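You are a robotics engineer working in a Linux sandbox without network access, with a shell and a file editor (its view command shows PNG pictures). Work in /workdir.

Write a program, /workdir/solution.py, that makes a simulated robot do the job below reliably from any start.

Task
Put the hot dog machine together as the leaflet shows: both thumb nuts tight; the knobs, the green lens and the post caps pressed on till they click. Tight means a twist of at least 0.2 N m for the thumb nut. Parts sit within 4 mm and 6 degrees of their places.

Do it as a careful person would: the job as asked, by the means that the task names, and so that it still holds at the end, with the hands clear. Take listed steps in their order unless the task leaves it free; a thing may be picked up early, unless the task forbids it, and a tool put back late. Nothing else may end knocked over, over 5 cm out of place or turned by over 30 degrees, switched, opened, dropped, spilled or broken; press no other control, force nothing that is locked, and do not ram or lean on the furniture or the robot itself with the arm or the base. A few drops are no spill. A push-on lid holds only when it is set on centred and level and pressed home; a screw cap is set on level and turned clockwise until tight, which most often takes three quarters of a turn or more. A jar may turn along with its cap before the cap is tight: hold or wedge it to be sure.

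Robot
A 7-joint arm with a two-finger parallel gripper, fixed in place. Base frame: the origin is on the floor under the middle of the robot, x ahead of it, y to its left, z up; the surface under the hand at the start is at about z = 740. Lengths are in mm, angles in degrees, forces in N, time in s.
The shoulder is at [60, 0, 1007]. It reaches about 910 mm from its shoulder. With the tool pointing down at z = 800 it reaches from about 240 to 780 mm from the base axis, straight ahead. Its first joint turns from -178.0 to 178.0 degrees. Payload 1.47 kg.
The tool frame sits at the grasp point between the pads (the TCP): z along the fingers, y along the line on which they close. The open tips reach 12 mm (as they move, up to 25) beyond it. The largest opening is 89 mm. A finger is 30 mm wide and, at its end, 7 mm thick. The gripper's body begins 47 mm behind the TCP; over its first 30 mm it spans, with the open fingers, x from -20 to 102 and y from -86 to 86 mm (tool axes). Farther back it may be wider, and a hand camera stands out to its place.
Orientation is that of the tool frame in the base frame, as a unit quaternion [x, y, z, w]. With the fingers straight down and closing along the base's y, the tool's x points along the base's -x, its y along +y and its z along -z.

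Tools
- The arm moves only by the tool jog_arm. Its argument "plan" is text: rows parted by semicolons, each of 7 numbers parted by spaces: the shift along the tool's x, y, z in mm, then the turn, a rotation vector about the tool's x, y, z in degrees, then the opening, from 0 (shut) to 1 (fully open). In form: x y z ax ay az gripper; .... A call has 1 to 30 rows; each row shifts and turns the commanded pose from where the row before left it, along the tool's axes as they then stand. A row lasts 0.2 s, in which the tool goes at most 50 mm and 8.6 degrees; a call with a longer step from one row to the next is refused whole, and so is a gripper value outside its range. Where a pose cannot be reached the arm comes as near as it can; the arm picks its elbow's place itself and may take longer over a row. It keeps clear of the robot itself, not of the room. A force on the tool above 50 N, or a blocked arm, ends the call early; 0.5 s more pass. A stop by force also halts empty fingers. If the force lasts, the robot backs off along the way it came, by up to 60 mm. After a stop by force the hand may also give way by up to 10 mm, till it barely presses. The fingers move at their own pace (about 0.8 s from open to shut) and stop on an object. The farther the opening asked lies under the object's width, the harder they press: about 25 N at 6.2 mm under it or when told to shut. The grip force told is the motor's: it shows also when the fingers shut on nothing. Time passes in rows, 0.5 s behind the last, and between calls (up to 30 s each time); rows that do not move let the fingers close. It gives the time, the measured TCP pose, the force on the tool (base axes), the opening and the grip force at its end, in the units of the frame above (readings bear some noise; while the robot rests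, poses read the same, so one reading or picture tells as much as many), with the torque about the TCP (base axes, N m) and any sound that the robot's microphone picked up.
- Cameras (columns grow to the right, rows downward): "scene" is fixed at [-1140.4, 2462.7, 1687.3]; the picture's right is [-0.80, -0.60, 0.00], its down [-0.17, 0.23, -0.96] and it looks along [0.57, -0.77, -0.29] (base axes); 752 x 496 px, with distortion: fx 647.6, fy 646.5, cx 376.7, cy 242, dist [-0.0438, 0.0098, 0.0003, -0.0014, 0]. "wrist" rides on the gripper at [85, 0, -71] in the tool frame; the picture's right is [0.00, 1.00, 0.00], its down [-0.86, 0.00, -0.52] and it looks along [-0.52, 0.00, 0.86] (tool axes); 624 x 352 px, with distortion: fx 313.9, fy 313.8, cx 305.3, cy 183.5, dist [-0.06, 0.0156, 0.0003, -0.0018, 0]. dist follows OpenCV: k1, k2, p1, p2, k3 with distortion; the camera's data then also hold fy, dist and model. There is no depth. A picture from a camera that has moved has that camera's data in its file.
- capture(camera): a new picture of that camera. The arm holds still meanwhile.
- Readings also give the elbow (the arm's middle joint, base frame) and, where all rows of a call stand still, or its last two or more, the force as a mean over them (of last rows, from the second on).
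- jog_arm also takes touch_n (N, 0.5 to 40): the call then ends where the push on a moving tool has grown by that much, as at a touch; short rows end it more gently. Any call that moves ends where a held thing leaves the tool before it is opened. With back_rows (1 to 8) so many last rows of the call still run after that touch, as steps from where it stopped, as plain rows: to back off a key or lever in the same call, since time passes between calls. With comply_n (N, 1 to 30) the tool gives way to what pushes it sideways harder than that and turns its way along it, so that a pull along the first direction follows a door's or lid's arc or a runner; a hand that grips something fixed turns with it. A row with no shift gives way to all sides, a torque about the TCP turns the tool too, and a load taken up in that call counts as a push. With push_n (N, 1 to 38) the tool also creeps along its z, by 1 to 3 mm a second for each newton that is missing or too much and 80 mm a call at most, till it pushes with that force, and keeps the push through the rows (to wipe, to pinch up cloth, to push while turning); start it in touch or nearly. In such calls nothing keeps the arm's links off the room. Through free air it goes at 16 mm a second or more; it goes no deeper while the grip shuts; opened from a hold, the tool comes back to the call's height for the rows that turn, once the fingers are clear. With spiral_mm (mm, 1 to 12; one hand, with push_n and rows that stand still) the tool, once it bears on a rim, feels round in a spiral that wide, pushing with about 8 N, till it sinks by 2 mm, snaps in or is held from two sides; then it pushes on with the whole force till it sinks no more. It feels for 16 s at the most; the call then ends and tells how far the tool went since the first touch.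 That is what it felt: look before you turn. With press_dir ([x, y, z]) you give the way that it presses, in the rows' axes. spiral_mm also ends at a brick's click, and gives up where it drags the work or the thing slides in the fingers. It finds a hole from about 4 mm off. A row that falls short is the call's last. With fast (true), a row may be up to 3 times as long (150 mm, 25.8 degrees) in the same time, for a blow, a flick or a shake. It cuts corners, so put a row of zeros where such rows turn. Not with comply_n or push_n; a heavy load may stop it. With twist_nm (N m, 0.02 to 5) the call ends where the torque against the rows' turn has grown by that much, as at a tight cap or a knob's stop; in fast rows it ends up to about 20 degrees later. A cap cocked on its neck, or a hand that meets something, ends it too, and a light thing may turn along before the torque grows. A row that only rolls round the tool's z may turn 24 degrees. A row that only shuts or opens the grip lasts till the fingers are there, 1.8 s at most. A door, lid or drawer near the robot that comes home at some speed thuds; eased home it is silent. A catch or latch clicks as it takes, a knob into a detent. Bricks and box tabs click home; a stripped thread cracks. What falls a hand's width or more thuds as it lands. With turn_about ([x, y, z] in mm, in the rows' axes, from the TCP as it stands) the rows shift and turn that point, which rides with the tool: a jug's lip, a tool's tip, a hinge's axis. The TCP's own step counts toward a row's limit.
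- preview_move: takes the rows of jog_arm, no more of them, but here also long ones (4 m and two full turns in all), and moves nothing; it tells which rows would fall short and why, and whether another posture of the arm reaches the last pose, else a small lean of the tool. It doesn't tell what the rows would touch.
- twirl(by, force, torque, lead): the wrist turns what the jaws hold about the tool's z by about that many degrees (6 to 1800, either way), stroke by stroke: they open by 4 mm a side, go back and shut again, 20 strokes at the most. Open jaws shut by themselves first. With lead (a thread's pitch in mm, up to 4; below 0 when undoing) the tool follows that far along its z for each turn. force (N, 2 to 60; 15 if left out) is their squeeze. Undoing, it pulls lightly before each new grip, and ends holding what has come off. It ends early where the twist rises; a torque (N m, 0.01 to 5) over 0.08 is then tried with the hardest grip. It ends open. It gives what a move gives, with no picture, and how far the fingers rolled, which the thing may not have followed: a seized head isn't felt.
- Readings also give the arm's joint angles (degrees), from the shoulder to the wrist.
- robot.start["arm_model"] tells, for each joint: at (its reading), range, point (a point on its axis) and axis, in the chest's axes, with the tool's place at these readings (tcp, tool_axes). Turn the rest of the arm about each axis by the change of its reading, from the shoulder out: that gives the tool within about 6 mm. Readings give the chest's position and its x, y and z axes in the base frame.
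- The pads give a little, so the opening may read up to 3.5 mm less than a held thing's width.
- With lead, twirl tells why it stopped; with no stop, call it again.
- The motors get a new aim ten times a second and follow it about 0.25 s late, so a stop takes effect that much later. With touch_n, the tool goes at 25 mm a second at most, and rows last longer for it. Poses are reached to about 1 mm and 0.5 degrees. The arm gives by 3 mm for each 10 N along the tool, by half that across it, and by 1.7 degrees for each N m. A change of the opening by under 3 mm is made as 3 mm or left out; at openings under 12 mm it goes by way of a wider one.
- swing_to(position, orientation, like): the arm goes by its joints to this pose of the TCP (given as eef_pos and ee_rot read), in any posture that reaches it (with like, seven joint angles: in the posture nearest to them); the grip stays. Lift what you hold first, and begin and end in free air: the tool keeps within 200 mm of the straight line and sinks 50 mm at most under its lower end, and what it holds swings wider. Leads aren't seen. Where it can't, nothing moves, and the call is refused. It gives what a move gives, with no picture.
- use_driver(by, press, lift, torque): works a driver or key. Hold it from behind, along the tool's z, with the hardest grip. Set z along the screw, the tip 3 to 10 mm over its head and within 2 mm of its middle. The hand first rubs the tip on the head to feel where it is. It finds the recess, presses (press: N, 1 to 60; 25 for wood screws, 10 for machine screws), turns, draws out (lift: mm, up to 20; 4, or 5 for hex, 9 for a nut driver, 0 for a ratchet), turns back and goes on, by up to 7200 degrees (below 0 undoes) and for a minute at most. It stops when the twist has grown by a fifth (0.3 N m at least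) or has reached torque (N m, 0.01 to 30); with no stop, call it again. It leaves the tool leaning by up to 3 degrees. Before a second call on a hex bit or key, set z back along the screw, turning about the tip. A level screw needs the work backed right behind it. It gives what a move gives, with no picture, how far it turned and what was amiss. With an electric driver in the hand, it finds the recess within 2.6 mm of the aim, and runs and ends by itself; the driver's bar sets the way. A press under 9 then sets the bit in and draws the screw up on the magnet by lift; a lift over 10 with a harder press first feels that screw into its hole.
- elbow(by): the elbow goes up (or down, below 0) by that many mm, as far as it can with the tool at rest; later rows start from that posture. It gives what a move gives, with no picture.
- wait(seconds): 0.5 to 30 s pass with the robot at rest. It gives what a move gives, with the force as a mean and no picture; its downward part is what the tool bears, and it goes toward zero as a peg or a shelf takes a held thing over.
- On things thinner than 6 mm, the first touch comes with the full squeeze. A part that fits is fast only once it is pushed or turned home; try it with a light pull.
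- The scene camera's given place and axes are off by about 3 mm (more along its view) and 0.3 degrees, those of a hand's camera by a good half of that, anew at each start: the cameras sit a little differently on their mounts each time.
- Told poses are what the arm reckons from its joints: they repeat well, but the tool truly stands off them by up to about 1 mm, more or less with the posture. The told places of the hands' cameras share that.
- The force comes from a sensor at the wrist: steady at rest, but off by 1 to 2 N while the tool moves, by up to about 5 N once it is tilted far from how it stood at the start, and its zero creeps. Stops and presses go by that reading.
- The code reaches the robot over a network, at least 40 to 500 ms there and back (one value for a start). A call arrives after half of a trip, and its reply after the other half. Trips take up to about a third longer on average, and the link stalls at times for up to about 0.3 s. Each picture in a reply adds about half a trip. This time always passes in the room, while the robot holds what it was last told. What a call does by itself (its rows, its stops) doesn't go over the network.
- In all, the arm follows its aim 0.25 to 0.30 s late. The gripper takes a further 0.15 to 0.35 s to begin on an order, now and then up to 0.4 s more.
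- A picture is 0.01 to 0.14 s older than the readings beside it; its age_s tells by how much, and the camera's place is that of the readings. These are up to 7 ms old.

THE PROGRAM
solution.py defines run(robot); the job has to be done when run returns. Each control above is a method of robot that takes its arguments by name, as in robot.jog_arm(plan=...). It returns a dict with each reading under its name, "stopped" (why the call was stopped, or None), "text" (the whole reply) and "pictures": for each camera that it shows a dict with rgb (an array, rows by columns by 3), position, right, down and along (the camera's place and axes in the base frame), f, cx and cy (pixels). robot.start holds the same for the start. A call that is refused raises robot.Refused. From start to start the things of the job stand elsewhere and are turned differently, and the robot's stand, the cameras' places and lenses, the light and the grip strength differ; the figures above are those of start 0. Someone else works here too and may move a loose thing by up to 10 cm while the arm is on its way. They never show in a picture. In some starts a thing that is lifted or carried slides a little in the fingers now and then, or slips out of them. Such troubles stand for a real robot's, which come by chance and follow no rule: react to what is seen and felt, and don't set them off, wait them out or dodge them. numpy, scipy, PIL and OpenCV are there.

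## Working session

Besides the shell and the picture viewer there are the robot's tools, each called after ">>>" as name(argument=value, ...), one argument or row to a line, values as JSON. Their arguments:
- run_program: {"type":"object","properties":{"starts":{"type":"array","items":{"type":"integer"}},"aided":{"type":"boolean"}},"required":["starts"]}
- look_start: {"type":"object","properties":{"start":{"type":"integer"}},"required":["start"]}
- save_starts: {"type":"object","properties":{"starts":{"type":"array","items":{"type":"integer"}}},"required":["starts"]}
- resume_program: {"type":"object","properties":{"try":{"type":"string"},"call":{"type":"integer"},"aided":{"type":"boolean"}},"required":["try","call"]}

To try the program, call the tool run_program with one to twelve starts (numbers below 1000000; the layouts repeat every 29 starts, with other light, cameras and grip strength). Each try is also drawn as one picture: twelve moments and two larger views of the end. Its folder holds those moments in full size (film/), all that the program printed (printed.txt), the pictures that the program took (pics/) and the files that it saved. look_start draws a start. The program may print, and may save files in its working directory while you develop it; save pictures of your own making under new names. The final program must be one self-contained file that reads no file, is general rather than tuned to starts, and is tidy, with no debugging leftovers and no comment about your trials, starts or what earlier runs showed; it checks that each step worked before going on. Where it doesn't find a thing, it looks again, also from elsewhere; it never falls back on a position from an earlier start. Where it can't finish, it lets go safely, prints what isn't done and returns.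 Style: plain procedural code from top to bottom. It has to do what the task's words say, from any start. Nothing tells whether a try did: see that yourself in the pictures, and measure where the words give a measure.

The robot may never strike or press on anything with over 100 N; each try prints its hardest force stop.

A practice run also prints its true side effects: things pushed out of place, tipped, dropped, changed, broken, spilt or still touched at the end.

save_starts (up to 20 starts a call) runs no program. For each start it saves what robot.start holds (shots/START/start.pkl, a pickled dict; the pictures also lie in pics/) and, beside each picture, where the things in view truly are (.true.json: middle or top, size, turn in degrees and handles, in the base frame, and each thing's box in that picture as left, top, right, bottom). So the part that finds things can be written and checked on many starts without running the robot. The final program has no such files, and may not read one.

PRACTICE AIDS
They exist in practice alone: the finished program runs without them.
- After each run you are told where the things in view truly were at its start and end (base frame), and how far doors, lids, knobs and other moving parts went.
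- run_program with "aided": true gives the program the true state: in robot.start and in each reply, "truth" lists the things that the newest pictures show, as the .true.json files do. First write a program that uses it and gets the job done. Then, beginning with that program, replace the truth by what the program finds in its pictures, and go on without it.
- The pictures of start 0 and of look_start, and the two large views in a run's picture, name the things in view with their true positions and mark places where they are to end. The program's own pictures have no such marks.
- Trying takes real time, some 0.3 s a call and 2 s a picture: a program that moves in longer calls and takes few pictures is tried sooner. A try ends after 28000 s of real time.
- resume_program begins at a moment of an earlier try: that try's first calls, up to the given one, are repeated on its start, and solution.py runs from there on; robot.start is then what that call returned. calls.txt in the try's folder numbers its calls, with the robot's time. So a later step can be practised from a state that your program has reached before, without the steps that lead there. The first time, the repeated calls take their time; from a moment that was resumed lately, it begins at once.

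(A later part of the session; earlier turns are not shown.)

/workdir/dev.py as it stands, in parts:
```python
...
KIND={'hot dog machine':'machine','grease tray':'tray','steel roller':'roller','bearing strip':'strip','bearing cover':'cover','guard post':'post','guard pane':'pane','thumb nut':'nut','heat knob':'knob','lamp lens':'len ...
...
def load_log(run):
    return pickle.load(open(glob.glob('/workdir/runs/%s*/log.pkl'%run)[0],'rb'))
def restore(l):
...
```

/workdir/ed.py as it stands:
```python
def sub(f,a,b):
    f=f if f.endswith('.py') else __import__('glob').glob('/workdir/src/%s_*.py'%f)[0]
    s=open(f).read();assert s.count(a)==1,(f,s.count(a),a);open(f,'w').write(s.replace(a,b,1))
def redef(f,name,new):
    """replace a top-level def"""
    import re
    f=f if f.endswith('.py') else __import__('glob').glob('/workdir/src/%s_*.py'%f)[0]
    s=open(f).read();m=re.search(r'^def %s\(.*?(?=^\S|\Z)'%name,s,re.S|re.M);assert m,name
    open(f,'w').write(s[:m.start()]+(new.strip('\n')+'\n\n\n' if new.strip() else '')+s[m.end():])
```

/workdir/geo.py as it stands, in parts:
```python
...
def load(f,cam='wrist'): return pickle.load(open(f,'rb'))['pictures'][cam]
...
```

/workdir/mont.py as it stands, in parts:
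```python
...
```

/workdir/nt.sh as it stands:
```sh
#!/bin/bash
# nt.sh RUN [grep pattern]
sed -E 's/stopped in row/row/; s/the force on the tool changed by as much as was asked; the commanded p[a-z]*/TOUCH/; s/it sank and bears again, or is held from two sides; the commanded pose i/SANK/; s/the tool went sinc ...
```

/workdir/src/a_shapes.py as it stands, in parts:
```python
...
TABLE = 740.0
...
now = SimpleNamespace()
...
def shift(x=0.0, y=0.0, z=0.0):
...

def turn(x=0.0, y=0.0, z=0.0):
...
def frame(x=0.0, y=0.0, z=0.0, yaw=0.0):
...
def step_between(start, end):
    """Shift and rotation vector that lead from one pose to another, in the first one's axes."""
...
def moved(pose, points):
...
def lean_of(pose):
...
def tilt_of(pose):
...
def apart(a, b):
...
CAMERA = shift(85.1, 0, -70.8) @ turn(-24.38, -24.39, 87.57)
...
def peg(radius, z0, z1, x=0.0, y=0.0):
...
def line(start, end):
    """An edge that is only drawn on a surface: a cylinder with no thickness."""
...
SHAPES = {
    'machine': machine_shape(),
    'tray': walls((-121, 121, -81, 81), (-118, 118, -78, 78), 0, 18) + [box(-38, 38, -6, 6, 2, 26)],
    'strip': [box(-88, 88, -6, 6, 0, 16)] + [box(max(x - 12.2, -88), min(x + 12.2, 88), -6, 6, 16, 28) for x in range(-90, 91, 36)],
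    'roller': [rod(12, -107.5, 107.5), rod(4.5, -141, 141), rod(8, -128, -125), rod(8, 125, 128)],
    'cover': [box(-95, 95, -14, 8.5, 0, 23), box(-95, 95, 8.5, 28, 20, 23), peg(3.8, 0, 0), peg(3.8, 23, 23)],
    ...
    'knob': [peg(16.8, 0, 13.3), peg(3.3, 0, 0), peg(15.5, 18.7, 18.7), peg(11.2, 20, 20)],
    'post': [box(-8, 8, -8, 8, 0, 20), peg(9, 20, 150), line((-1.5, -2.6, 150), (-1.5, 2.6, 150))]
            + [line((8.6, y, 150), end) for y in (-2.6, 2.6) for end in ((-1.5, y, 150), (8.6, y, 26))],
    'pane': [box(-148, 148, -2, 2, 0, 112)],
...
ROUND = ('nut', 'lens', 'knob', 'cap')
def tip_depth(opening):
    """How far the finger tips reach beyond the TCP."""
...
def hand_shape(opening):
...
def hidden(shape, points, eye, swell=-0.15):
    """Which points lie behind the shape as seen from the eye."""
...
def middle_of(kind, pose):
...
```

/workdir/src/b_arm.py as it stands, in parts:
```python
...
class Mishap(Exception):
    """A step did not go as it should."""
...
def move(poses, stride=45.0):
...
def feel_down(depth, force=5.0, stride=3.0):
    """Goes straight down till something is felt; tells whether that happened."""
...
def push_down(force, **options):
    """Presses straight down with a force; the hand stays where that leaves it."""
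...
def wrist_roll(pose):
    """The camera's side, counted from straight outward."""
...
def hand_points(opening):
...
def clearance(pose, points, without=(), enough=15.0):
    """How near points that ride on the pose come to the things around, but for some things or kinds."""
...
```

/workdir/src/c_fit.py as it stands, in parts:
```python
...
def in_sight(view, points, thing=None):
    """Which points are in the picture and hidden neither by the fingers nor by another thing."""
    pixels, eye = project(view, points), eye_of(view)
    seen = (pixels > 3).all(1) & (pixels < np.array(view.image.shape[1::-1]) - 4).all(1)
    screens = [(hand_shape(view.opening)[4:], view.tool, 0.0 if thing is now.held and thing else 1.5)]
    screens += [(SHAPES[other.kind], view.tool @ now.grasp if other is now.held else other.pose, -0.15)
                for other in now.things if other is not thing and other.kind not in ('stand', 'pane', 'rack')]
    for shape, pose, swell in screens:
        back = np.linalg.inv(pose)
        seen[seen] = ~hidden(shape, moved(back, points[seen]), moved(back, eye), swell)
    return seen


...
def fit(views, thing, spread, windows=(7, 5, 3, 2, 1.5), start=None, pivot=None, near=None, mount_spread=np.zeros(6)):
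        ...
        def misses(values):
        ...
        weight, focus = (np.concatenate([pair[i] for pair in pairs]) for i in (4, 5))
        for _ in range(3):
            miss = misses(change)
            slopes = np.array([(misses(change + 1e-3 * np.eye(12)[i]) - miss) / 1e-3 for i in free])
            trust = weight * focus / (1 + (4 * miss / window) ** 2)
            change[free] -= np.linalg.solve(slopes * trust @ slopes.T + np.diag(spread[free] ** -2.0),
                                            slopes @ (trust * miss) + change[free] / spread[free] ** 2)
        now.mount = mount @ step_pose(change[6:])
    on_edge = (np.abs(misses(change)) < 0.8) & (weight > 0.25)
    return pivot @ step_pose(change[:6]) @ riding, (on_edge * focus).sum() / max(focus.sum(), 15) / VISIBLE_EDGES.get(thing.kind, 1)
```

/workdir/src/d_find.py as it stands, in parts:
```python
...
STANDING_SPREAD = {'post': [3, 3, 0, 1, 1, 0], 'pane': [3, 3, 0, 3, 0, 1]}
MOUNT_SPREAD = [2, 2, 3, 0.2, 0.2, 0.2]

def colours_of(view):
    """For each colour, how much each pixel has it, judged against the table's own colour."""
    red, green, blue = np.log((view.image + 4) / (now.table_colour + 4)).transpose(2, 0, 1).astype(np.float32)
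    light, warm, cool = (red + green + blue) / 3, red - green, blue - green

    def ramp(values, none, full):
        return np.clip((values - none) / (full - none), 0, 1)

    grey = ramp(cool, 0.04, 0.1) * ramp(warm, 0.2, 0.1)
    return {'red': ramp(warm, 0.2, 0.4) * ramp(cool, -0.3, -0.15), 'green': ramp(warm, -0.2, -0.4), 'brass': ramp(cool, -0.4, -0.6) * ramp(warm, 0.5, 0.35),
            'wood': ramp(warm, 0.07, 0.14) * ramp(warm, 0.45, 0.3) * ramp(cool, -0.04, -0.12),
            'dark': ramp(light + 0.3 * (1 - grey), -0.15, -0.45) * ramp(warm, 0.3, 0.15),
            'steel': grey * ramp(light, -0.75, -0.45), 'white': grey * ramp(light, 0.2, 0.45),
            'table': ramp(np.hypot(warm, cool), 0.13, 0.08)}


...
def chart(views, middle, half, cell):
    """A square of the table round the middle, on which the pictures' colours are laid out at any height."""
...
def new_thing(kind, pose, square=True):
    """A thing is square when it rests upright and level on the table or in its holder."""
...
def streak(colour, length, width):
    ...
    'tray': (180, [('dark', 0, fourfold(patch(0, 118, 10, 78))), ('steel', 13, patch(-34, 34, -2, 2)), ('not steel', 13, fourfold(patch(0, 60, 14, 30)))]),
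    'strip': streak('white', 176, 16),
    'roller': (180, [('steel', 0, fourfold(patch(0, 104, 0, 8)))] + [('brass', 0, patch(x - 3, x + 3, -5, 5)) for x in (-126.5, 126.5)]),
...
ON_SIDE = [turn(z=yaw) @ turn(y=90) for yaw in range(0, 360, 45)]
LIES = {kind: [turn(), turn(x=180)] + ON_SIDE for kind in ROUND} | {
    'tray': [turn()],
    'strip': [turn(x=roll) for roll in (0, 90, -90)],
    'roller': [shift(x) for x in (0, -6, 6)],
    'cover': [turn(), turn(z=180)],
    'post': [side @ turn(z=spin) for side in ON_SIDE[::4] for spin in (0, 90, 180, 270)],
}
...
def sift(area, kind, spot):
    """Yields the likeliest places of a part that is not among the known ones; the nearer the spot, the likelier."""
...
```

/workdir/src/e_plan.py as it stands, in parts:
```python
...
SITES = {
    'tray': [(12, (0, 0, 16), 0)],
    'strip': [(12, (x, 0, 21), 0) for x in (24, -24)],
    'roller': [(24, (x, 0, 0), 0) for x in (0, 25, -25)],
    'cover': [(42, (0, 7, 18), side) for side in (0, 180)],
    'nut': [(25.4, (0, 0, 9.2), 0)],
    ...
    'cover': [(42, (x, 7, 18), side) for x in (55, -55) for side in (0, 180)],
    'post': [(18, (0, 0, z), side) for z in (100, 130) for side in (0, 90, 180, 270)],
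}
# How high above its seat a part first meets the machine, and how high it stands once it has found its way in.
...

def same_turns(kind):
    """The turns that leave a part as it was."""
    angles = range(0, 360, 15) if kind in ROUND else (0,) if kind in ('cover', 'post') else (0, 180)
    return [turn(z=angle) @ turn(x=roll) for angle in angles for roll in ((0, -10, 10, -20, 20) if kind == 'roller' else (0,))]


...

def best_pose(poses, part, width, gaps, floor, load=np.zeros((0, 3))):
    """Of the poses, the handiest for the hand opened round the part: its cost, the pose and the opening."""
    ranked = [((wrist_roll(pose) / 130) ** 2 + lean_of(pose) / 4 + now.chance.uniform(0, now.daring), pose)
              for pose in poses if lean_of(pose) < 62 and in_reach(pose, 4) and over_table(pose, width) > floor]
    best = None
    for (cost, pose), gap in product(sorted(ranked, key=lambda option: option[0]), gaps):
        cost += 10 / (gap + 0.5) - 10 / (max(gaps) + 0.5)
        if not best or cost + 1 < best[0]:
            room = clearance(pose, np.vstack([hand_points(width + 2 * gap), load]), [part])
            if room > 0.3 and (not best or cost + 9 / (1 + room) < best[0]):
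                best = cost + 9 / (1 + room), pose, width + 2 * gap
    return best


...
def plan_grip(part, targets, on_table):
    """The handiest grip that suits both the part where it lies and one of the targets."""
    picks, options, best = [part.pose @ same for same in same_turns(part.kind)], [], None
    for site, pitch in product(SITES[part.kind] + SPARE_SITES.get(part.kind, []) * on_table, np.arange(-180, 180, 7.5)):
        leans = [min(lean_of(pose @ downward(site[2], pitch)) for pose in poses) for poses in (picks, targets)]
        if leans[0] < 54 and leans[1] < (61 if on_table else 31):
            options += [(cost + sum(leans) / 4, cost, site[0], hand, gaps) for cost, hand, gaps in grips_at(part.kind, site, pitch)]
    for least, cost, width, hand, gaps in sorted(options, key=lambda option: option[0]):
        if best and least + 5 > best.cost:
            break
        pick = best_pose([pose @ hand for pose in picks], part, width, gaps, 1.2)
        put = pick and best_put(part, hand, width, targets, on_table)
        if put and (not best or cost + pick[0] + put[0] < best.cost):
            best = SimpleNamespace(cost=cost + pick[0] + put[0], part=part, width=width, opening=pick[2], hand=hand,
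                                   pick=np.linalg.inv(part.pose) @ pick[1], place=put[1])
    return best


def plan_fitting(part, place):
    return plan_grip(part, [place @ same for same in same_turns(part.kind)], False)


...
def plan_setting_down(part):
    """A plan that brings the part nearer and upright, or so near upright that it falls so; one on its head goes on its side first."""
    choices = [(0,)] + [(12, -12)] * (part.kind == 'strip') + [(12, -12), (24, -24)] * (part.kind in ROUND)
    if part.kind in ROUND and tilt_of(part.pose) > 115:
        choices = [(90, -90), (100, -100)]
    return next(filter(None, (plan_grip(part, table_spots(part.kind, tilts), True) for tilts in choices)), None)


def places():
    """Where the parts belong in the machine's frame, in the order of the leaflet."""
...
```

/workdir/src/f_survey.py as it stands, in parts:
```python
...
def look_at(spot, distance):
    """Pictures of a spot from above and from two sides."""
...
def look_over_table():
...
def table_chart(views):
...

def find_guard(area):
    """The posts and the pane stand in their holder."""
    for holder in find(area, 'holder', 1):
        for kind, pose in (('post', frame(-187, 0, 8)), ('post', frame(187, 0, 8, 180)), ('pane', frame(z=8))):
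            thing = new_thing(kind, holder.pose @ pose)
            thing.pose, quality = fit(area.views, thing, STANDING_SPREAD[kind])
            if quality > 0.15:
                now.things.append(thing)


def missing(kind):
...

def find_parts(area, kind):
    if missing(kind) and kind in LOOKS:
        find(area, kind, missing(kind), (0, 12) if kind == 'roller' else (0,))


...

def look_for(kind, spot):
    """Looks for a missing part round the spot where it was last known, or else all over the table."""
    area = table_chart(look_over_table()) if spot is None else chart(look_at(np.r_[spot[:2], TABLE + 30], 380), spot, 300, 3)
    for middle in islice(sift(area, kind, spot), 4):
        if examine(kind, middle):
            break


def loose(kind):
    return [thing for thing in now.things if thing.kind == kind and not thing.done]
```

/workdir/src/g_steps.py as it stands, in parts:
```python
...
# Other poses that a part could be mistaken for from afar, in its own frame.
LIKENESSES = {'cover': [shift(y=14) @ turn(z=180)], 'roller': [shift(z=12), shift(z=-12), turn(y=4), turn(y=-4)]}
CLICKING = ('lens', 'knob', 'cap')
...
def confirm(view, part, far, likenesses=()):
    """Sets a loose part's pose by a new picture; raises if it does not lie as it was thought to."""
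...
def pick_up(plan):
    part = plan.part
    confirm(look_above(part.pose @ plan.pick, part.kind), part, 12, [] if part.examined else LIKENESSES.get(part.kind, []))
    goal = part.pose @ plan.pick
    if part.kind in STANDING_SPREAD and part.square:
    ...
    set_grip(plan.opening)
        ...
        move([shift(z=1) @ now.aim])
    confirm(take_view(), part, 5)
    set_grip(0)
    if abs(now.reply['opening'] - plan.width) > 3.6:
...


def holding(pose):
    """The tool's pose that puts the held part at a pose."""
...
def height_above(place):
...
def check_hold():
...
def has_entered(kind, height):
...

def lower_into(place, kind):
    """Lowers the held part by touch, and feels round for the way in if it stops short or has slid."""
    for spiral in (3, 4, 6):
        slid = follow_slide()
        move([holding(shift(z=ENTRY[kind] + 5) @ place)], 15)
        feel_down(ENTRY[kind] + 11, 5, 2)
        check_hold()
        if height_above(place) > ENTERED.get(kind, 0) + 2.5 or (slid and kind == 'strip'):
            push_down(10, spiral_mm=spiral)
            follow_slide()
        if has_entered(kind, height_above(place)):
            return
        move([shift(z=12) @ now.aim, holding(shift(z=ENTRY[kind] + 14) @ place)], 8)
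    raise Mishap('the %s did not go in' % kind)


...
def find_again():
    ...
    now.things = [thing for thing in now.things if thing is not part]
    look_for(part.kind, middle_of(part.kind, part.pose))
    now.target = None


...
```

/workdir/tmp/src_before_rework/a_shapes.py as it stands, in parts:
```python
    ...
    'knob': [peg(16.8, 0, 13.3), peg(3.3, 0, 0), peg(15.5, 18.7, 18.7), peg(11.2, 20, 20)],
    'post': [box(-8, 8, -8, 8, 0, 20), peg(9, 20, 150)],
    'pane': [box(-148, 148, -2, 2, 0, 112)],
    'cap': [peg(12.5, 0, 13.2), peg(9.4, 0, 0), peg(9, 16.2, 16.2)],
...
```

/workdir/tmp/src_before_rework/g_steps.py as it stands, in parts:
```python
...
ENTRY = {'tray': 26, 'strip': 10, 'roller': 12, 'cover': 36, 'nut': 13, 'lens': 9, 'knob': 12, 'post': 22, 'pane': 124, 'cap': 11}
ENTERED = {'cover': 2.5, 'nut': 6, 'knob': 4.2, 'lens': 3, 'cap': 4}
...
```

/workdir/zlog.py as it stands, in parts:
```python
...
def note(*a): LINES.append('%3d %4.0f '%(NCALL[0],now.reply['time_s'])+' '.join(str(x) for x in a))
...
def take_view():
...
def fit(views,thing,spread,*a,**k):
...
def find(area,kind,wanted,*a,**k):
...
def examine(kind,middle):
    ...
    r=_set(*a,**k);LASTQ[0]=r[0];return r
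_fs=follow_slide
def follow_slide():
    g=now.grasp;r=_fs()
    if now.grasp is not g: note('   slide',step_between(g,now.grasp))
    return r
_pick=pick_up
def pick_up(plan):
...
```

```bash
cd /workdir && python3 - <<'E'
from ed import *
sub('c',"    on_edge = (np.abs(misses(change)) < 0.8) & (weight > 0.25)\n","""    on_edge = (np.abs(misses(change)) < 0.8) & (weight > 0.25)
    if thing is now.held:
        focus = np.minimum(np.linalg.norm(slopes.T * spread[free], axis=1) / 3, 1) ** 2
""")
E
cat > q3.py <<'E'
from dev import *
import itertools,collections
R=[]
for run in sorted(glob.glob('runs/02[0-9]_start*')):
  L=load_log(run.split('/')[1]);n=0
  for i,l in enumerate(L):
    if not l['tag'].startswith('follow_slide'): continue
    v=restore(l);k=now.held.kind
    T=[t for t in v.truth or [] if KIND.get(t['name'])==k and np.linalg.norm(t['centre']-middle_of(k,now.held.pose))<15]
    if not T or (k=='cover' and '020' in run and (n:=n+1)>2): continue
    t=T[0];w=l['opening']
    pads=v.tool@shift(z=tip_depth(w)-8);o=[]
    for drop,tip in itertools.product((0,4,8),(0,-4,4)):
        st=shift(z=-drop)@pads@turn(y=tip)@np.linalg.inv(pads)@v.tool@now.grasp
        p,q=fit([v],now.held,[2,0,2,0,3,0],(5,3,2,1.5),start=st,pivot=pads);o.append((q,drop,tip,t['centre']-middle_of(k,p),tilt_of(p)))
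    R.append((run[5:],i,k,t['centre']-middle_of(k,now.held.pose),t['tilt'],o))
pickle.dump(R,open('tmp/slides.pkl','wb'))
E
python3 q3.py; cat > q4.py <<'E'
import pickle,numpy as np,collections
np.set_printoptions(precision=1,suppress=True)
R=pickle.load(open('/workdir/tmp/slides.pkl','rb'));print(len(R),collections.Counter(r[2] for r in R))
for pen,tips in ((.1,0),(.1,1),(.2,1)):
  print('pen',pen,tips)
  for run,i,k,d,tilt,o in R:
    b=max([x for x in o if tips or not x[2]],key=lambda x:x[0]-pen*(x[1]>0 or x[2]!=0))
    if np.linalg.norm(b[3])>2.4 or np.linalg.norm(d)>2.4 or b[0]<.35: print(' ',run,i,k,'true',d,tilt,'err',b[3],'tilt %.1f q%.2f q0 %.2f'%(b[4],b[0],o[0][0]),b[1:3],'BAD'*int(np.linalg.norm(b[3])>2.4))
E
python3 q4.py
```

```text
102 Counter({'strip': 49, 'cover': 26, 'nut': 12, 'post': 9, 'knob': 6})
pen 0.1 0
  020_start0 22 strip true [ 0.2  0.  -3. ] 2 err [0.2 0.  0.2] tilt 2.1 q0.63 q0 0.63 (0, 0) 
  020_start3 35 strip true [ 0.6  0.6 -9. ] 10 err [-0.6  0.6 -9.5] tilt 0.1 q0.47 q0 0.47 (0, 0) BAD
  020_start3 36 strip true [-0.6 -0.1 -5.9] 0 err [-0.9 -0.1  0. ] tilt 0.5 q0.75 q0 0.59 (4, 0) 
  020_start3 49 cover true [-1.  -0.2 -2.5] 1 err [ 0.2 -0.2  0.9] tilt 1.1 q0.61 q0 0.61 (0, 0) 
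  021_start0 34 strip true [-1.5  0.2 -0.2] 0 err [-0.7  0.2  3.2] tilt 0.4 q0.64 q0 0.54 (4, 0) BAD
  021_start3 22 strip true [-0.6 -0.8 -4.6] 4 err [-0.2 -0.7 -0.7] tilt 0.2 q0.47 q0 0.36 (4, 0) 
  021_start3 109 nut true [-4.2  1.  -0.2] 180 err [-0.8  0.1  3.6] tilt 0.3 q0.78 q0 0.78 (0, 0) BAD
  022_start0 42 strip true [-11.6   0.7   0.1] 0 err [-11.1   0.7   0.3] tilt 0.3 q0.45 q0 0.45 (0, 0) BAD
  022_start0 43 strip true [-11.5   0.9   2.8] 4 err [-10.8   0.9   7.5] tilt 1.0 q0.47 q0 0.34 (4, 0) BAD
  022_start1 23 strip true [0.5 2.  4.9] 0 err [0.4 2.  4.9] tilt 0.3 q0.26 q0 0.26 (0, 0) BAD
  022_start1 26 strip true [-0.1  1.3 -0.3] 0 err [0.6 2.  4.4] tilt 0.6 q0.58 q0 0.48 (4, 0) BAD
  022_start1 27 strip true [1.  2.3 4. ] 0 err [1.4 2.7 4. ] tilt 0.5 q0.60 q0 0.60 (0, 0) BAD
  022_start1 50 nut true [-0.2  0.4 -1. ] 0 err [2.  1.7 0.6] tilt 0.0 q0.84 q0 0.84 (0, 0) BAD
  022_start16 23 strip true [0.5 2.  4.9] 0 err [0.4 2.  4.9] tilt 0.3 q0.26 q0 0.26 (0, 0) BAD
  022_start16 26 strip true [-0.1  1.3 -0.3] 0 err [0.6 2.  4.4] tilt 0.6 q0.58 q0 0.48 (4, 0) BAD
  022_start16 27 strip true [1.  2.3 4. ] 0 err [1.4 2.7 4. ] tilt 0.5 q0.60 q0 0.60 (0, 0) BAD
  022_start16 50 nut true [-0.2  0.4 -1. ] 0 err [2.  1.7 0.6] tilt 0.0 q0.84 q0 0.84 (0, 0) BAD
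  022_start24 86 post true [0.5 0.  7.6] 2 err [ 0.4 -1.   8.3] tilt 1.9 q0.54 q0 0.54 (0, 0) BAD
  022_start3 22 strip true [ 0.  -0.6 -4.9] 5 err [-0.3 -0.6 -2.4] tilt 3.4 q0.46 q0 0.46 (0, 0) BAD
pen 0.1 1
  020_start0 22 strip true [ 0.2  0.  -3. ] 2 err [0.2 0.  0.2] tilt 2.1 q0.63 q0 0.63 (0, 0) 
  020_start3 35 strip true [ 0.6  0.6 -9. ] 10 err [-0.1  0.6 -3. ] tilt 5.7 q0.59 q0 0.47 (4, 4) BAD
  020_start3 36 strip true [-0.6 -0.1 -5.9] 0 err [-0.9 -0.1  0. ] tilt 0.5 q0.75 q0 0.59 (4, 0) 
  020_start3 49 cover true [-1.  -0.2 -2.5] 1 err [ 0.2 -0.2  0.9] tilt 1.1 q0.61 q0 0.61 (0, 0) 
  021_start0 34 strip true [-1.5  0.2 -0.2] 0 err [-0.7  0.2  3.2] tilt 0.4 q0.64 q0 0.54 (4, 0) BAD
  021_start3 22 strip true [-0.6 -0.8 -4.6] 4 err [-0.5 -0.8  0.1] tilt 3.8 q0.56 q0 0.36 (4, 4) 
  021_start3 49 strip true [0.2 0.3 0. ] 0 err [0.1 0.3 3.3] tilt 1.9 q0.58 q0 0.38 (4, 4) BAD
  021_start3 109 nut true [-4.2  1.  -0.2] 180 err [-0.8  0.1  3.6] tilt 0.3 q0.78 q0 0.78 (0, 0) BAD
  022_start0 42 strip true [-11.6   0.7   0.1] 0 err [-11.1   0.7   0.3] tilt 0.3 q0.45 q0 0.45 (0, 0) BAD
  022_start0 43 strip true [-11.5   0.9   2.8] 4 err [-11.8   0.9   0.2] tilt 3.1 q0.53 q0 0.34 (0, -4) BAD
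  022_start1 23 strip true [0.5 2.  4.9] 0 err [-0.2  1.3  4.7] tilt 2.0 q0.43 q0 0.26 (0, 4) BAD
  022_start1 26 strip true [-0.1  1.3 -0.3] 0 err [0.6 2.  4.4] tilt 0.6 q0.58 q0 0.48 (4, 0) BAD
  022_start1 27 strip true [1.  2.3 4. ] 0 err [1.4 2.7 4. ] tilt 0.5 q0.60 q0 0.60 (0, 0) BAD
  022_start1 50 nut true [-0.2  0.4 -1. ] 0 err [2.  1.7 0.6] tilt 0.0 q0.84 q0 0.84 (0, 0) BAD
  022_start1 65 post true [-0.2  0.6  0.5] 0 err [-1.1  1.5  3.1] tilt 4.8 q0.86 q0 0.66 (0, 4) BAD
  022_start1 69 post true [-0.4  1.3  1.5] 0 err [-0.5  1.3  3. ] tilt 3.4 q0.84 q0 0.65 (0, 4) BAD
  022_start16 23 strip true [0.5 2.  4.9] 0 err [-0.2  1.3  4.7] tilt 2.0 q0.43 q0 0.26 (0, 4) BAD
  022_start16 26 strip true [-0.1  1.3 -0.3] 0 err [0.6 2.  4.4] tilt 0.6 q0.58 q0 0.48 (4, 0) BAD
  022_start16 27 strip true [1.  2.3 4. ] 0 err [1.4 2.7 4. ] tilt 0.5 q0.60 q0 0.60 (0, 0) BAD
  022_start16 50 nut true [-0.2  0.4 -1. ] 0 err [2.  1.7 0.6] tilt 0.0 q0.84 q0 0.84 (0, 0) BAD
  022_start16 65 post true [-0.2  0.6  0.5] 0 err [-1.1  1.5  3.1] tilt 4.8 q0.86 q0 0.66 (0, 4) BAD
  022_start16 69 post true [-0.4  1.3  1.5] 0 err [-0.5  1.3  3. ] tilt 3.4 q0.84 q0 0.65 (0, 4) BAD
  022_start24 85 post true [-0.2  0.1 -0.5] 1 err [-0.4 -2.1  1.8] tilt 5.3 q0.77 q0 0.55 (0, 4) BAD
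  022_start24 86 post true [0.5 0.  7.6] 2 err [ 0.4 -1.   8.3] tilt 1.9 q0.54 q0 0.54 (0, 0) BAD
  022_start3 22 strip true [ 0.  -0.6 -4.9] 5 err [ 0.1 -0.6  0.3] tilt 4.3 q0.58 q0 0.46 (4, 4) 
  022_start3 26 strip true [-0.9 -0.2 -0.3] 0 err [ 0.1 -0.2  4.9] tilt 1.2 q0.68 q0 0.46 (4, 4) BAD
pen 0.2 1
  020_start0 22 strip true [ 0.2  0.  -3. ] 2 err [0.2 0.  0.2] tilt 2.1 q0.63 q0 0.63 (0, 0) 
  020_start3 35 strip true [ 0.6  0.6 -9. ] 10 err [-0.6  0.6 -9.5] tilt 0.1 q0.47 q0 0.47 (0, 0) BAD
  020_start3 36 strip true [-0.6 -0.1 -5.9] 0 err [-0.1 -0.1 -0.5] tilt 0.7 q0.59 q0 0.59 (0, 0) 
  020_start3 49 cover true [-1.  -0.2 -2.5] 1 err [ 0.2 -0.2  0.9] tilt 1.1 q0.61 q0 0.61 (0, 0) 
  021_start3 22 strip true [-0.6 -0.8 -4.6] 4 err [-0.9 -0.8 -2.9] tilt 2.3 q0.36 q0 0.36 (0, 0) BAD
  021_start3 109 nut true [-4.2  1.  -0.2] 180 err [-0.8  0.1  3.6] tilt 0.3 q0.78 q0 0.78 (0, 0) BAD
  022_start0 42 strip true [-11.6   0.7   0.1] 0 err [-11.1   0.7   0.3] tilt 0.3 q0.45 q0 0.45 (0, 0) BAD
  022_start0 43 strip true [-11.5   0.9   2.8] 4 err [-11.3   0.9   3. ] tilt 1.0 q0.34 q0 0.34 (0, 0) BAD
  022_start1 23 strip true [0.5 2.  4.9] 0 err [0.4 2.  4.9] tilt 0.3 q0.26 q0 0.26 (0, 0) BAD
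  022_start1 27 strip true [1.  2.3 4. ] 0 err [1.4 2.7 4. ] tilt 0.5 q0.60 q0 0.60 (0, 0) BAD
  022_start1 50 nut true [-0.2  0.4 -1. ] 0 err [2.  1.7 0.6] tilt 0.0 q0.84 q0 0.84 (0, 0) BAD
  022_start1 65 post true [-0.2  0.6  0.5] 0 err [-1.1  1.5  3.1] tilt 4.8 q0.86 q0 0.66 (0, 4) BAD
  022_start16 23 strip true [0.5 2.  4.9] 0 err [0.4 2.  4.9] tilt 0.3 q0.26 q0 0.26 (0, 0) BAD
  022_start16 27 strip true [1.  2.3 4. ] 0 err [1.4 2.7 4. ] tilt 0.5 q0.60 q0 0.60 (0, 0) BAD
  022_start16 50 nut true [-0.2  0.4 -1. ] 0 err [2.  1.7 0.6] tilt 0.0 q0.84 q0 0.84 (0, 0) BAD
  022_start16 65 post true [-0.2  0.6  0.5] 0 err [-1.1  1.5  3.1] tilt 4.8 q0.86 q0 0.66 (0, 4) BAD
  022_start24 85 post true [-0.2  0.1 -0.5] 1 err [-0.4 -2.1  1.8] tilt 5.3 q0.77 q0 0.55 (0, 4) BAD
  022_start24 86 post true [0.5 0.  7.6] 2 err [ 0.4 -1.   8.3] tilt 1.9 q0.54 q0 0.54 (0, 0) BAD
  022_start3 22 strip true [ 0.  -0.6 -4.9] 5 err [-0.3 -0.6 -2.4] tilt 3.4 q0.46 q0 0.46 (0, 0) BAD
  022_start3 26 strip true [-0.9 -0.2 -0.3] 0 err [ 0.1 -0.2  4.9] tilt 1.2 q0.68 q0 0.46 (4, 4) BAD
```

```bash
cd /workdir && sed -i "s#return pickle.load(open(glob.glob('/workdir/runs/%s\*/log.pkl'%run)\[0\],'rb'))#return pickle.load(open(sorted(glob.glob('/workdir/runs/%s*/log.pkl'%run))[0],'rb'))#" dev.py && sed -i 's#/workdir/runs/$1\*/notes.txt#/workdir/runs/$1/notes.txt#' nt.sh && for r in 0 1 3 5 16 24; do grep "fit find_guard" runs/022_start$r/notes.txt | awk '{printf "%s %s  ", $5, $NF}'; echo; done; cat > e2.py <<'E'
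from ed import *
sub('c',"""    if thing is now.held:
        focus = np.minimum(np.linalg.norm(slopes.T * spread[free], axis=1) / 3, 1) ** 2
""","")
sub('c',"""    screens = [(hand_shape(view.opening)[4:], view.tool, 0.0 if thing is now.held and thing else 1.5)]
    screens += [(SHAPES[other.kind], view.tool @ now.grasp if other is now.held else other.pose, -0.15)
                for other in now.things if other is not thing and other.kind not in ('stand', 'pane', 'rack')]
""","""    screens = [(hand_shape(view.opening)[4:], view.tool, 1.5)]
    screens += [(SHAPES[other.kind], other.pose, -0.15) for other in now.things if other is not thing and other.kind not in ('stand', 'pane', 'rack')]
""")
sub('a',"""peg(9, 20, 150), line((-1.5, -2.6, 150), (-1.5, 2.6, 150))]
            + [line((8.6, y, 150), end) for y in (-2.6, 2.6) for end in ((-1.5, y, 150), (8.6, y, 26))],""","""peg(9, 20, 150)],
    'groove': [line((-1.5, y, 150), end) for y, end in ((-2.6, (8.6, -2.6, 150)), (2.6, (8.6, 2.6, 150)), (-2.6, (-1.5, 2.6, 150)))],""")
# finding
sub('d',"""    'strip': [turn(x=roll) for roll in (0, 90, -90)],""","""    'strip': [shift(x) @ turn(x=roll) for x in (0, -11, 11) for roll in (0, 90, -90)],""")
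sub('d',"""    'cover': [turn(), turn(z=180)],""","""    'cover': [side @ turn(x=roll) for side in (turn(), turn(z=180)) for roll in (0, -45, 90, 180)],""")
sub('d',"""    'post': [side @ turn(z=spin) for side in ON_SIDE[::4] for spin in (0, 90, 180, 270)],""","""    'post': [shift(x) @ side for x in (0, -8, 8) for side in ON_SIDE[::4]],""")
sub('d',"""    'strip': streak('white', 176, 16),""","""    'strip': streak('pale', 176, 16),""")
sub('d',"""'white': grey * ramp(light, 0.2, 0.45),""","""'pale': grey * ramp(light, -0.3, 0.2), 'white': grey * ramp(light, 0.2, 0.45),""")
redef('f','find_guard','''
def find_standing(views, kind, least):
    """Looks for the posts or the pane in their holder, and in their places in the machine."""
    poses = [thing.pose @ slot for thing in now.things if thing.kind == 'holder' for slot in HOLDER_SLOTS[kind]]
    for pose in poses + [now.machine.pose @ place for other, place in places() if other == kind]:
        thing = new_thing(kind, pose)
        thing.pose, quality = fit(views, thing, STANDING_SPREAD[kind])
        if missing(kind) and quality > least and all(other.kind != kind or apart(other.pose, pose) > 20 for other in now.things):
            now.things.append(thing)
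''')
sub('d',"MOUNT_SPREAD =","HOLDER_SLOTS = {'post': [frame(-187, 0, 8), frame(187, 0, 8, 180)], 'pane': [frame(z=8)]}\nMOUNT_SPREAD =")
redef('f','find_parts','''
def find_parts(area, kind, least):
    """Finds those parts of a kind that stand or lie as they usually do."""
    if kind in HOLDER_SLOTS:
        holders = [thing for thing in now.things if thing.kind == 'holder']
        if find(area, 'holder', 1):
            now.things = [thing for thing in now.things if not any(thing is holder for holder in holders)]
        find_standing(area.views, kind, least)
    else:
        find(area, kind, missing(kind), (0, 12) if kind == 'roller' else (0,))
''')
sub('f',"""    find_guard(area)
    for kind in SITES:
        find_parts(area, kind)
""","""    for kind in sorted(SITES, key=lambda kind: kind not in HOLDER_SLOTS):
        find_parts(area, kind, 0.15)
""")
redef('f','look_for','''
def look_for(kind, spot):
    """Looks for a missing part round the spot where it was last known, or else all over the table."""
    area = table_chart(look_over_table()) if spot is None else chart(look_at(np.r_[spot[:2], TABLE + 30], 380), spot, 300, 3)
    lacking = missing(kind)
    if kind in HOLDER_SLOTS:
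        find_parts(area, kind, 0.35)
    if missing(kind) == lacking and kind in LIES:
        any(examine(kind, middle) for middle in islice(sift(area, kind, spot), 4))
''')
# planning
redef('e','same_turns','''
def same_turns(part):
    """The turns that leave a part as it was; which way the groove of a lying post faces is not known."""
    step = 15 if part.kind in ROUND else {'cover': 360, 'post': 360 if part.square else 90}.get(part.kind, 180)
    return [turn(z=angle) @ turn(x=roll) for angle in range(0, 360, step) for roll in ((0, -10, 10, -20, 20) if part.kind == 'roller' else (0,))]
''')
sub('e',"for same in same_turns(part.kind)], [], None","for same in same_turns(part)], [], None")
sub('e',"[place @ same for same in same_turns(part.kind)]","[place @ same for same in same_turns(part)]")
sub('e',"leans[1] < (61 if on_table else 31)","leans[1] < (61 if on_table or tilt_of(part.pose) > 45 else 31)")
sub('e',"""    'post': [(18, (0, 0, z), side) for z in (100, 130) for side in (0, 90, 180, 270)],
""","")
sub('e',"""    choices = [(0,)] + [(12, -12)]""","""    choices = [(90,) if part.kind == 'post' else (0,)] + [(12, -12)]""")
sub('e',"""            room = clearance(pose, np.vstack([hand_points(width + 2 * gap), load]), [part])
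""","""            room = clearance(pose, np.vstack([hand_points(width + 2 * gap), load]), [part])
""")
sub('e',"""    ranked = [((wrist_roll(pose) / 130) ** 2 + lean_of(pose) / 4 + now.chance.uniform(0, now.daring), pose)""",
"""    ranked = [((wrist_roll(pose) / 130) ** 2 + lean_of(pose) / 4 + 5 * through_pane(pose, part) + now.chance.uniform(0, now.daring), pose)""")
sub('e',"def best_pose(",'''def through_pane(tool, part):
    """Whether the camera sees what is between the fingers only dimly, through the pane."""
    ends = np.array([(tool @ CAMERA)[:3, 3], (tool @ shift(z=20))[:3, 3]])
    return any(hidden(SHAPES['pane'], local[1:], local[0])[0]
               for local in (moved(np.linalg.inv(thing.pose), ends) for thing in now.things if thing.kind == 'pane' and thing is not part))


def best_pose(''')
# steps
redef('g','follow_slide','')
sub('g',"    confirm(take_view(), part, 5)\n","    if not through_pane(now.aim, part):\n        confirm(take_view(), part, 5)\n")
sub('g',"LIKENESSES = {'cover': [shift(y=14) @ turn(z=180)], 'roller'","LIKENESSES = {'strip': [shift(-11.6), shift(11.6)], 'cover': [shift(y=14) @ turn(z=180)],\n              'roller'")
redef('g','lower_into','''
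def lower_into(place, kind):
    """Lowers the held part by touch, and feels round for the way in if it stops short."""
    for spiral in (3, 4, 6):
        feel_down(ENTRY[kind] + 22, 5, 2)
        check_hold()
        if height_above(place) > ENTERED.get(kind, 0) + 2.5:
            push_down(10, spiral_mm=spiral)
            check_hold()
        if has_entered(kind, height_above(place)) or (now.clicked and kind in CLICKING):
            return
        move([shift(z=12) @ now.aim, holding(shift(z=ENTRY[kind] + 16) @ place)], 8)
    raise Mishap('the %s did not go in' % kind)
''')
sub('zlog.py',"""_fs=follow_slide
def follow_slide():
    g=now.grasp;r=_fs()
    if now.grasp is not g: note('   slide',step_between(g,now.grasp))
    return r
""","")
E
python3 e2.py; sed -n '/^def post_top/,$p' src/g_steps.py
```

```text
post q0.75  post q0.78  pane q0.64  
post q0.70  post q0.72  pane q0.63  
post q0.81  post q0.83  pane q0.87  
post q0.69  post q0.69  pane q0.59  
post q0.73  post q0.71  pane q0.83  
post q0.55  post q0.62  pane q0.77  
def post_top(post, tool):
    """Where the top of a post in the machine is, as seen with the hand turned like the tool pose."""
    top = moved(post.pose, np.array([0, 0, 150]))
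    view = look_above(shift(*top - tool[:3, 3]) @ tool, 'post')
    post.pose, _ = fit([view], post, [0.3, 0.3, 0, 2, 2, 0], near=top)
    return moved(post.pose, np.array([0, 0, 150]))


def guard_posts():
    return [thing for thing in now.things if thing.kind == 'post' and thing.done]


def lower_pane(place, tops):
    """Lets the pane into the posts' grooves, one corner after the other, each found by short trials."""
    tops = sorted(tops, key=lambda top: -top @ place[:3, 0])
    middle = frame(*np.mean(tops, 0), np.degrees(np.arctan2(*(tops[0] - tops[1])[1::-1])))

    def pane_at(x, sideways, heights):
        slopes = np.degrees([heights[1] - heights[0], sideways[0] - sideways[1]]) / 296
        return holding(middle @ shift(x, np.mean(sideways), np.mean(heights)) @ turn(0, *slopes))

    move([pane_at(0, (4.5, 4.5), (14, 14))])
    if not feel_down(24, 6, 2):
        raise Mishap('the pane did not meet the posts')
    now.grasp = now.grasp @ step_pose(step_between(tool_pose() @ now.grasp, middle) * [0, 0, 1, 0, 1, 0])
    sideways, heights = [0, 0], [4, 9]
    move([pane_at(0, (4.5, 4.5), heights)])
    for end, x in ((0, -3), (1, 3)):
        heights[end] = 3
        for sideways[end] in (0, 0.8, -0.8, 1.6, -1.6, 2.4, -2.4, 0.4, -0.4, 1.2, -1.2, 3.2, -3.2):
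            move([pane_at(x, sideways, heights)], 5)
            at_rest = np.array(now.reply['moment'])
            for heights[end] in (0, -1.5, -3, -4.5, -6):
                move([pane_at(x, sideways, heights)])
                if abs((now.reply['moment'] - at_rest) @ middle[:3, 1]) > 0.08:
                    heights[end] = 3
                    move([pane_at(x, sideways, heights)])
                    break
            else:
                break
        else:
            raise Mishap('the pane did not find the groove')
    move([pane_at(0, sideways, heights)], 3)
    feel_down(ENTRY['pane'], 6, 4)
    check_hold()
    if height_above(place) > 3:
        raise Mishap('the pane stuck in the grooves')


def sits_on(part, place):
    """Whether a small part is on its pin already; it may be fast there, and must not be pulled."""
    return part.kind in ROUND and tilt_of(part.pose) < 15 and apart(part.pose, place) < 5 and has_entered(part.kind, part.pose[2, 3] - place[2, 3])


def fit_part(plan):
    part, place = plan.part, plan.place
    if part.kind == 'pane':
        tops = [post_top(post, place @ plan.hand) for post in guard_posts()]
    if part.kind == 'cap':
        post = min(guard_posts(), key=lambda post: apart(post.pose, place))
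        place = shift(*(post_top(post, place @ plan.hand) - place[:3, 3]) * [1, 1, 0]) @ place
    if sits_on(part, place):
        part.pose = place
        travel(shift(z=40) @ place @ plan.hand)
    else:
        pick_up(plan)
        travel(holding(shift(z=ENTRY[part.kind] + 16) @ place))
        now.clicked = False
        if part.kind == 'pane':
            lower_pane(place, tops)
        else:
            lower_into(place, part.kind)
        let_go(place)
    if part.kind == 'nut':
        screw_tight(part)
    press_on(part)
    part.done, now.target = True, None


# ---------------------------------------------------------------- the job

def back_off():
    """After a mishap: finds out whether the part is still held, and draws the hand up."""
    if now.held:
        set_grip(0)
        now.held.pose = tool_pose() @ now.grasp
        now.held = now.held if still_held() else None
    follow([drawn_in(shift(z=25) @ now.aim)], 10)


def put_back():
    """Sets the held part down where it came from, or on the free patch if that was no good place."""
    part = now.held
    put = None if part.square else best_put(part, np.linalg.inv(now.grasp), now.width, table_spots(part.kind), True)
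    set_down(put[1] if put else now.origin)


def find_again():
    """Empties the hand and sees where the part that was being handled lies now."""
    part = now.target
    if now.held:
        put_back()
    now.things = [thing for thing in now.things if thing is not part]
    look_for(part.kind, middle_of(part.kind, part.pose))
    now.target = None


def cheapest(plans):
    return min(filter(None, plans), key=lambda plan: plan.cost, default=None)


def do_step(kind, place):
    """Puts one part of the kind in its place, trying again and in other ways after mishaps; tells whether that worked."""
    for attempt in range(12):
        now.daring = min(attempt, 5)
        try:
            if now.target:
                find_again()
            if not loose(kind):
                look_for(kind, None)
            parts = [part for part in loose(kind) if not part.square] or loose(kind)
            if parts and now.free_patch is None:
                now.free_patch = frame(*parts[0].pose[:2, 3], TABLE, yaw_of(parts[0].pose))
            ready = [part for part in parts if part.square or kind in ('tray', 'roller') or sits_on(part, place)]
            plan = cheapest(plan_fitting(part, place) for part in ready)
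            if plan:
                now.target = plan.part
                fit_part(plan)
                return True
            plan = cheapest(map(plan_setting_down, parts))
            if not plan:
                return False
            now.target = plan.part
            pick_up(plan)
            set_down(plan.place)
        except Mishap as mishap:
            print('Trying again:', mishap)
            back_off()
    return False


def run(robot):
    now.robot, now.reply, now.grip, now.clicked, now.chance = robot, robot.start, FULL_OPENING, False, np.random.default_rng(0)
    now.aim, now.mount, now.held, now.target, now.free_patch = tool_pose(), np.eye(4), None, None, None
    now.things = [new_thing('stand', frame(*SHOULDER[:2], TABLE))]
    survey()
    for kind, place in places():
        if not do_step(kind, now.machine.pose @ place):
            print('Not done:', kind)
            break
    travel(drawn_in(shift(z=1100 - now.aim[2, 3]) @ now.aim))
```

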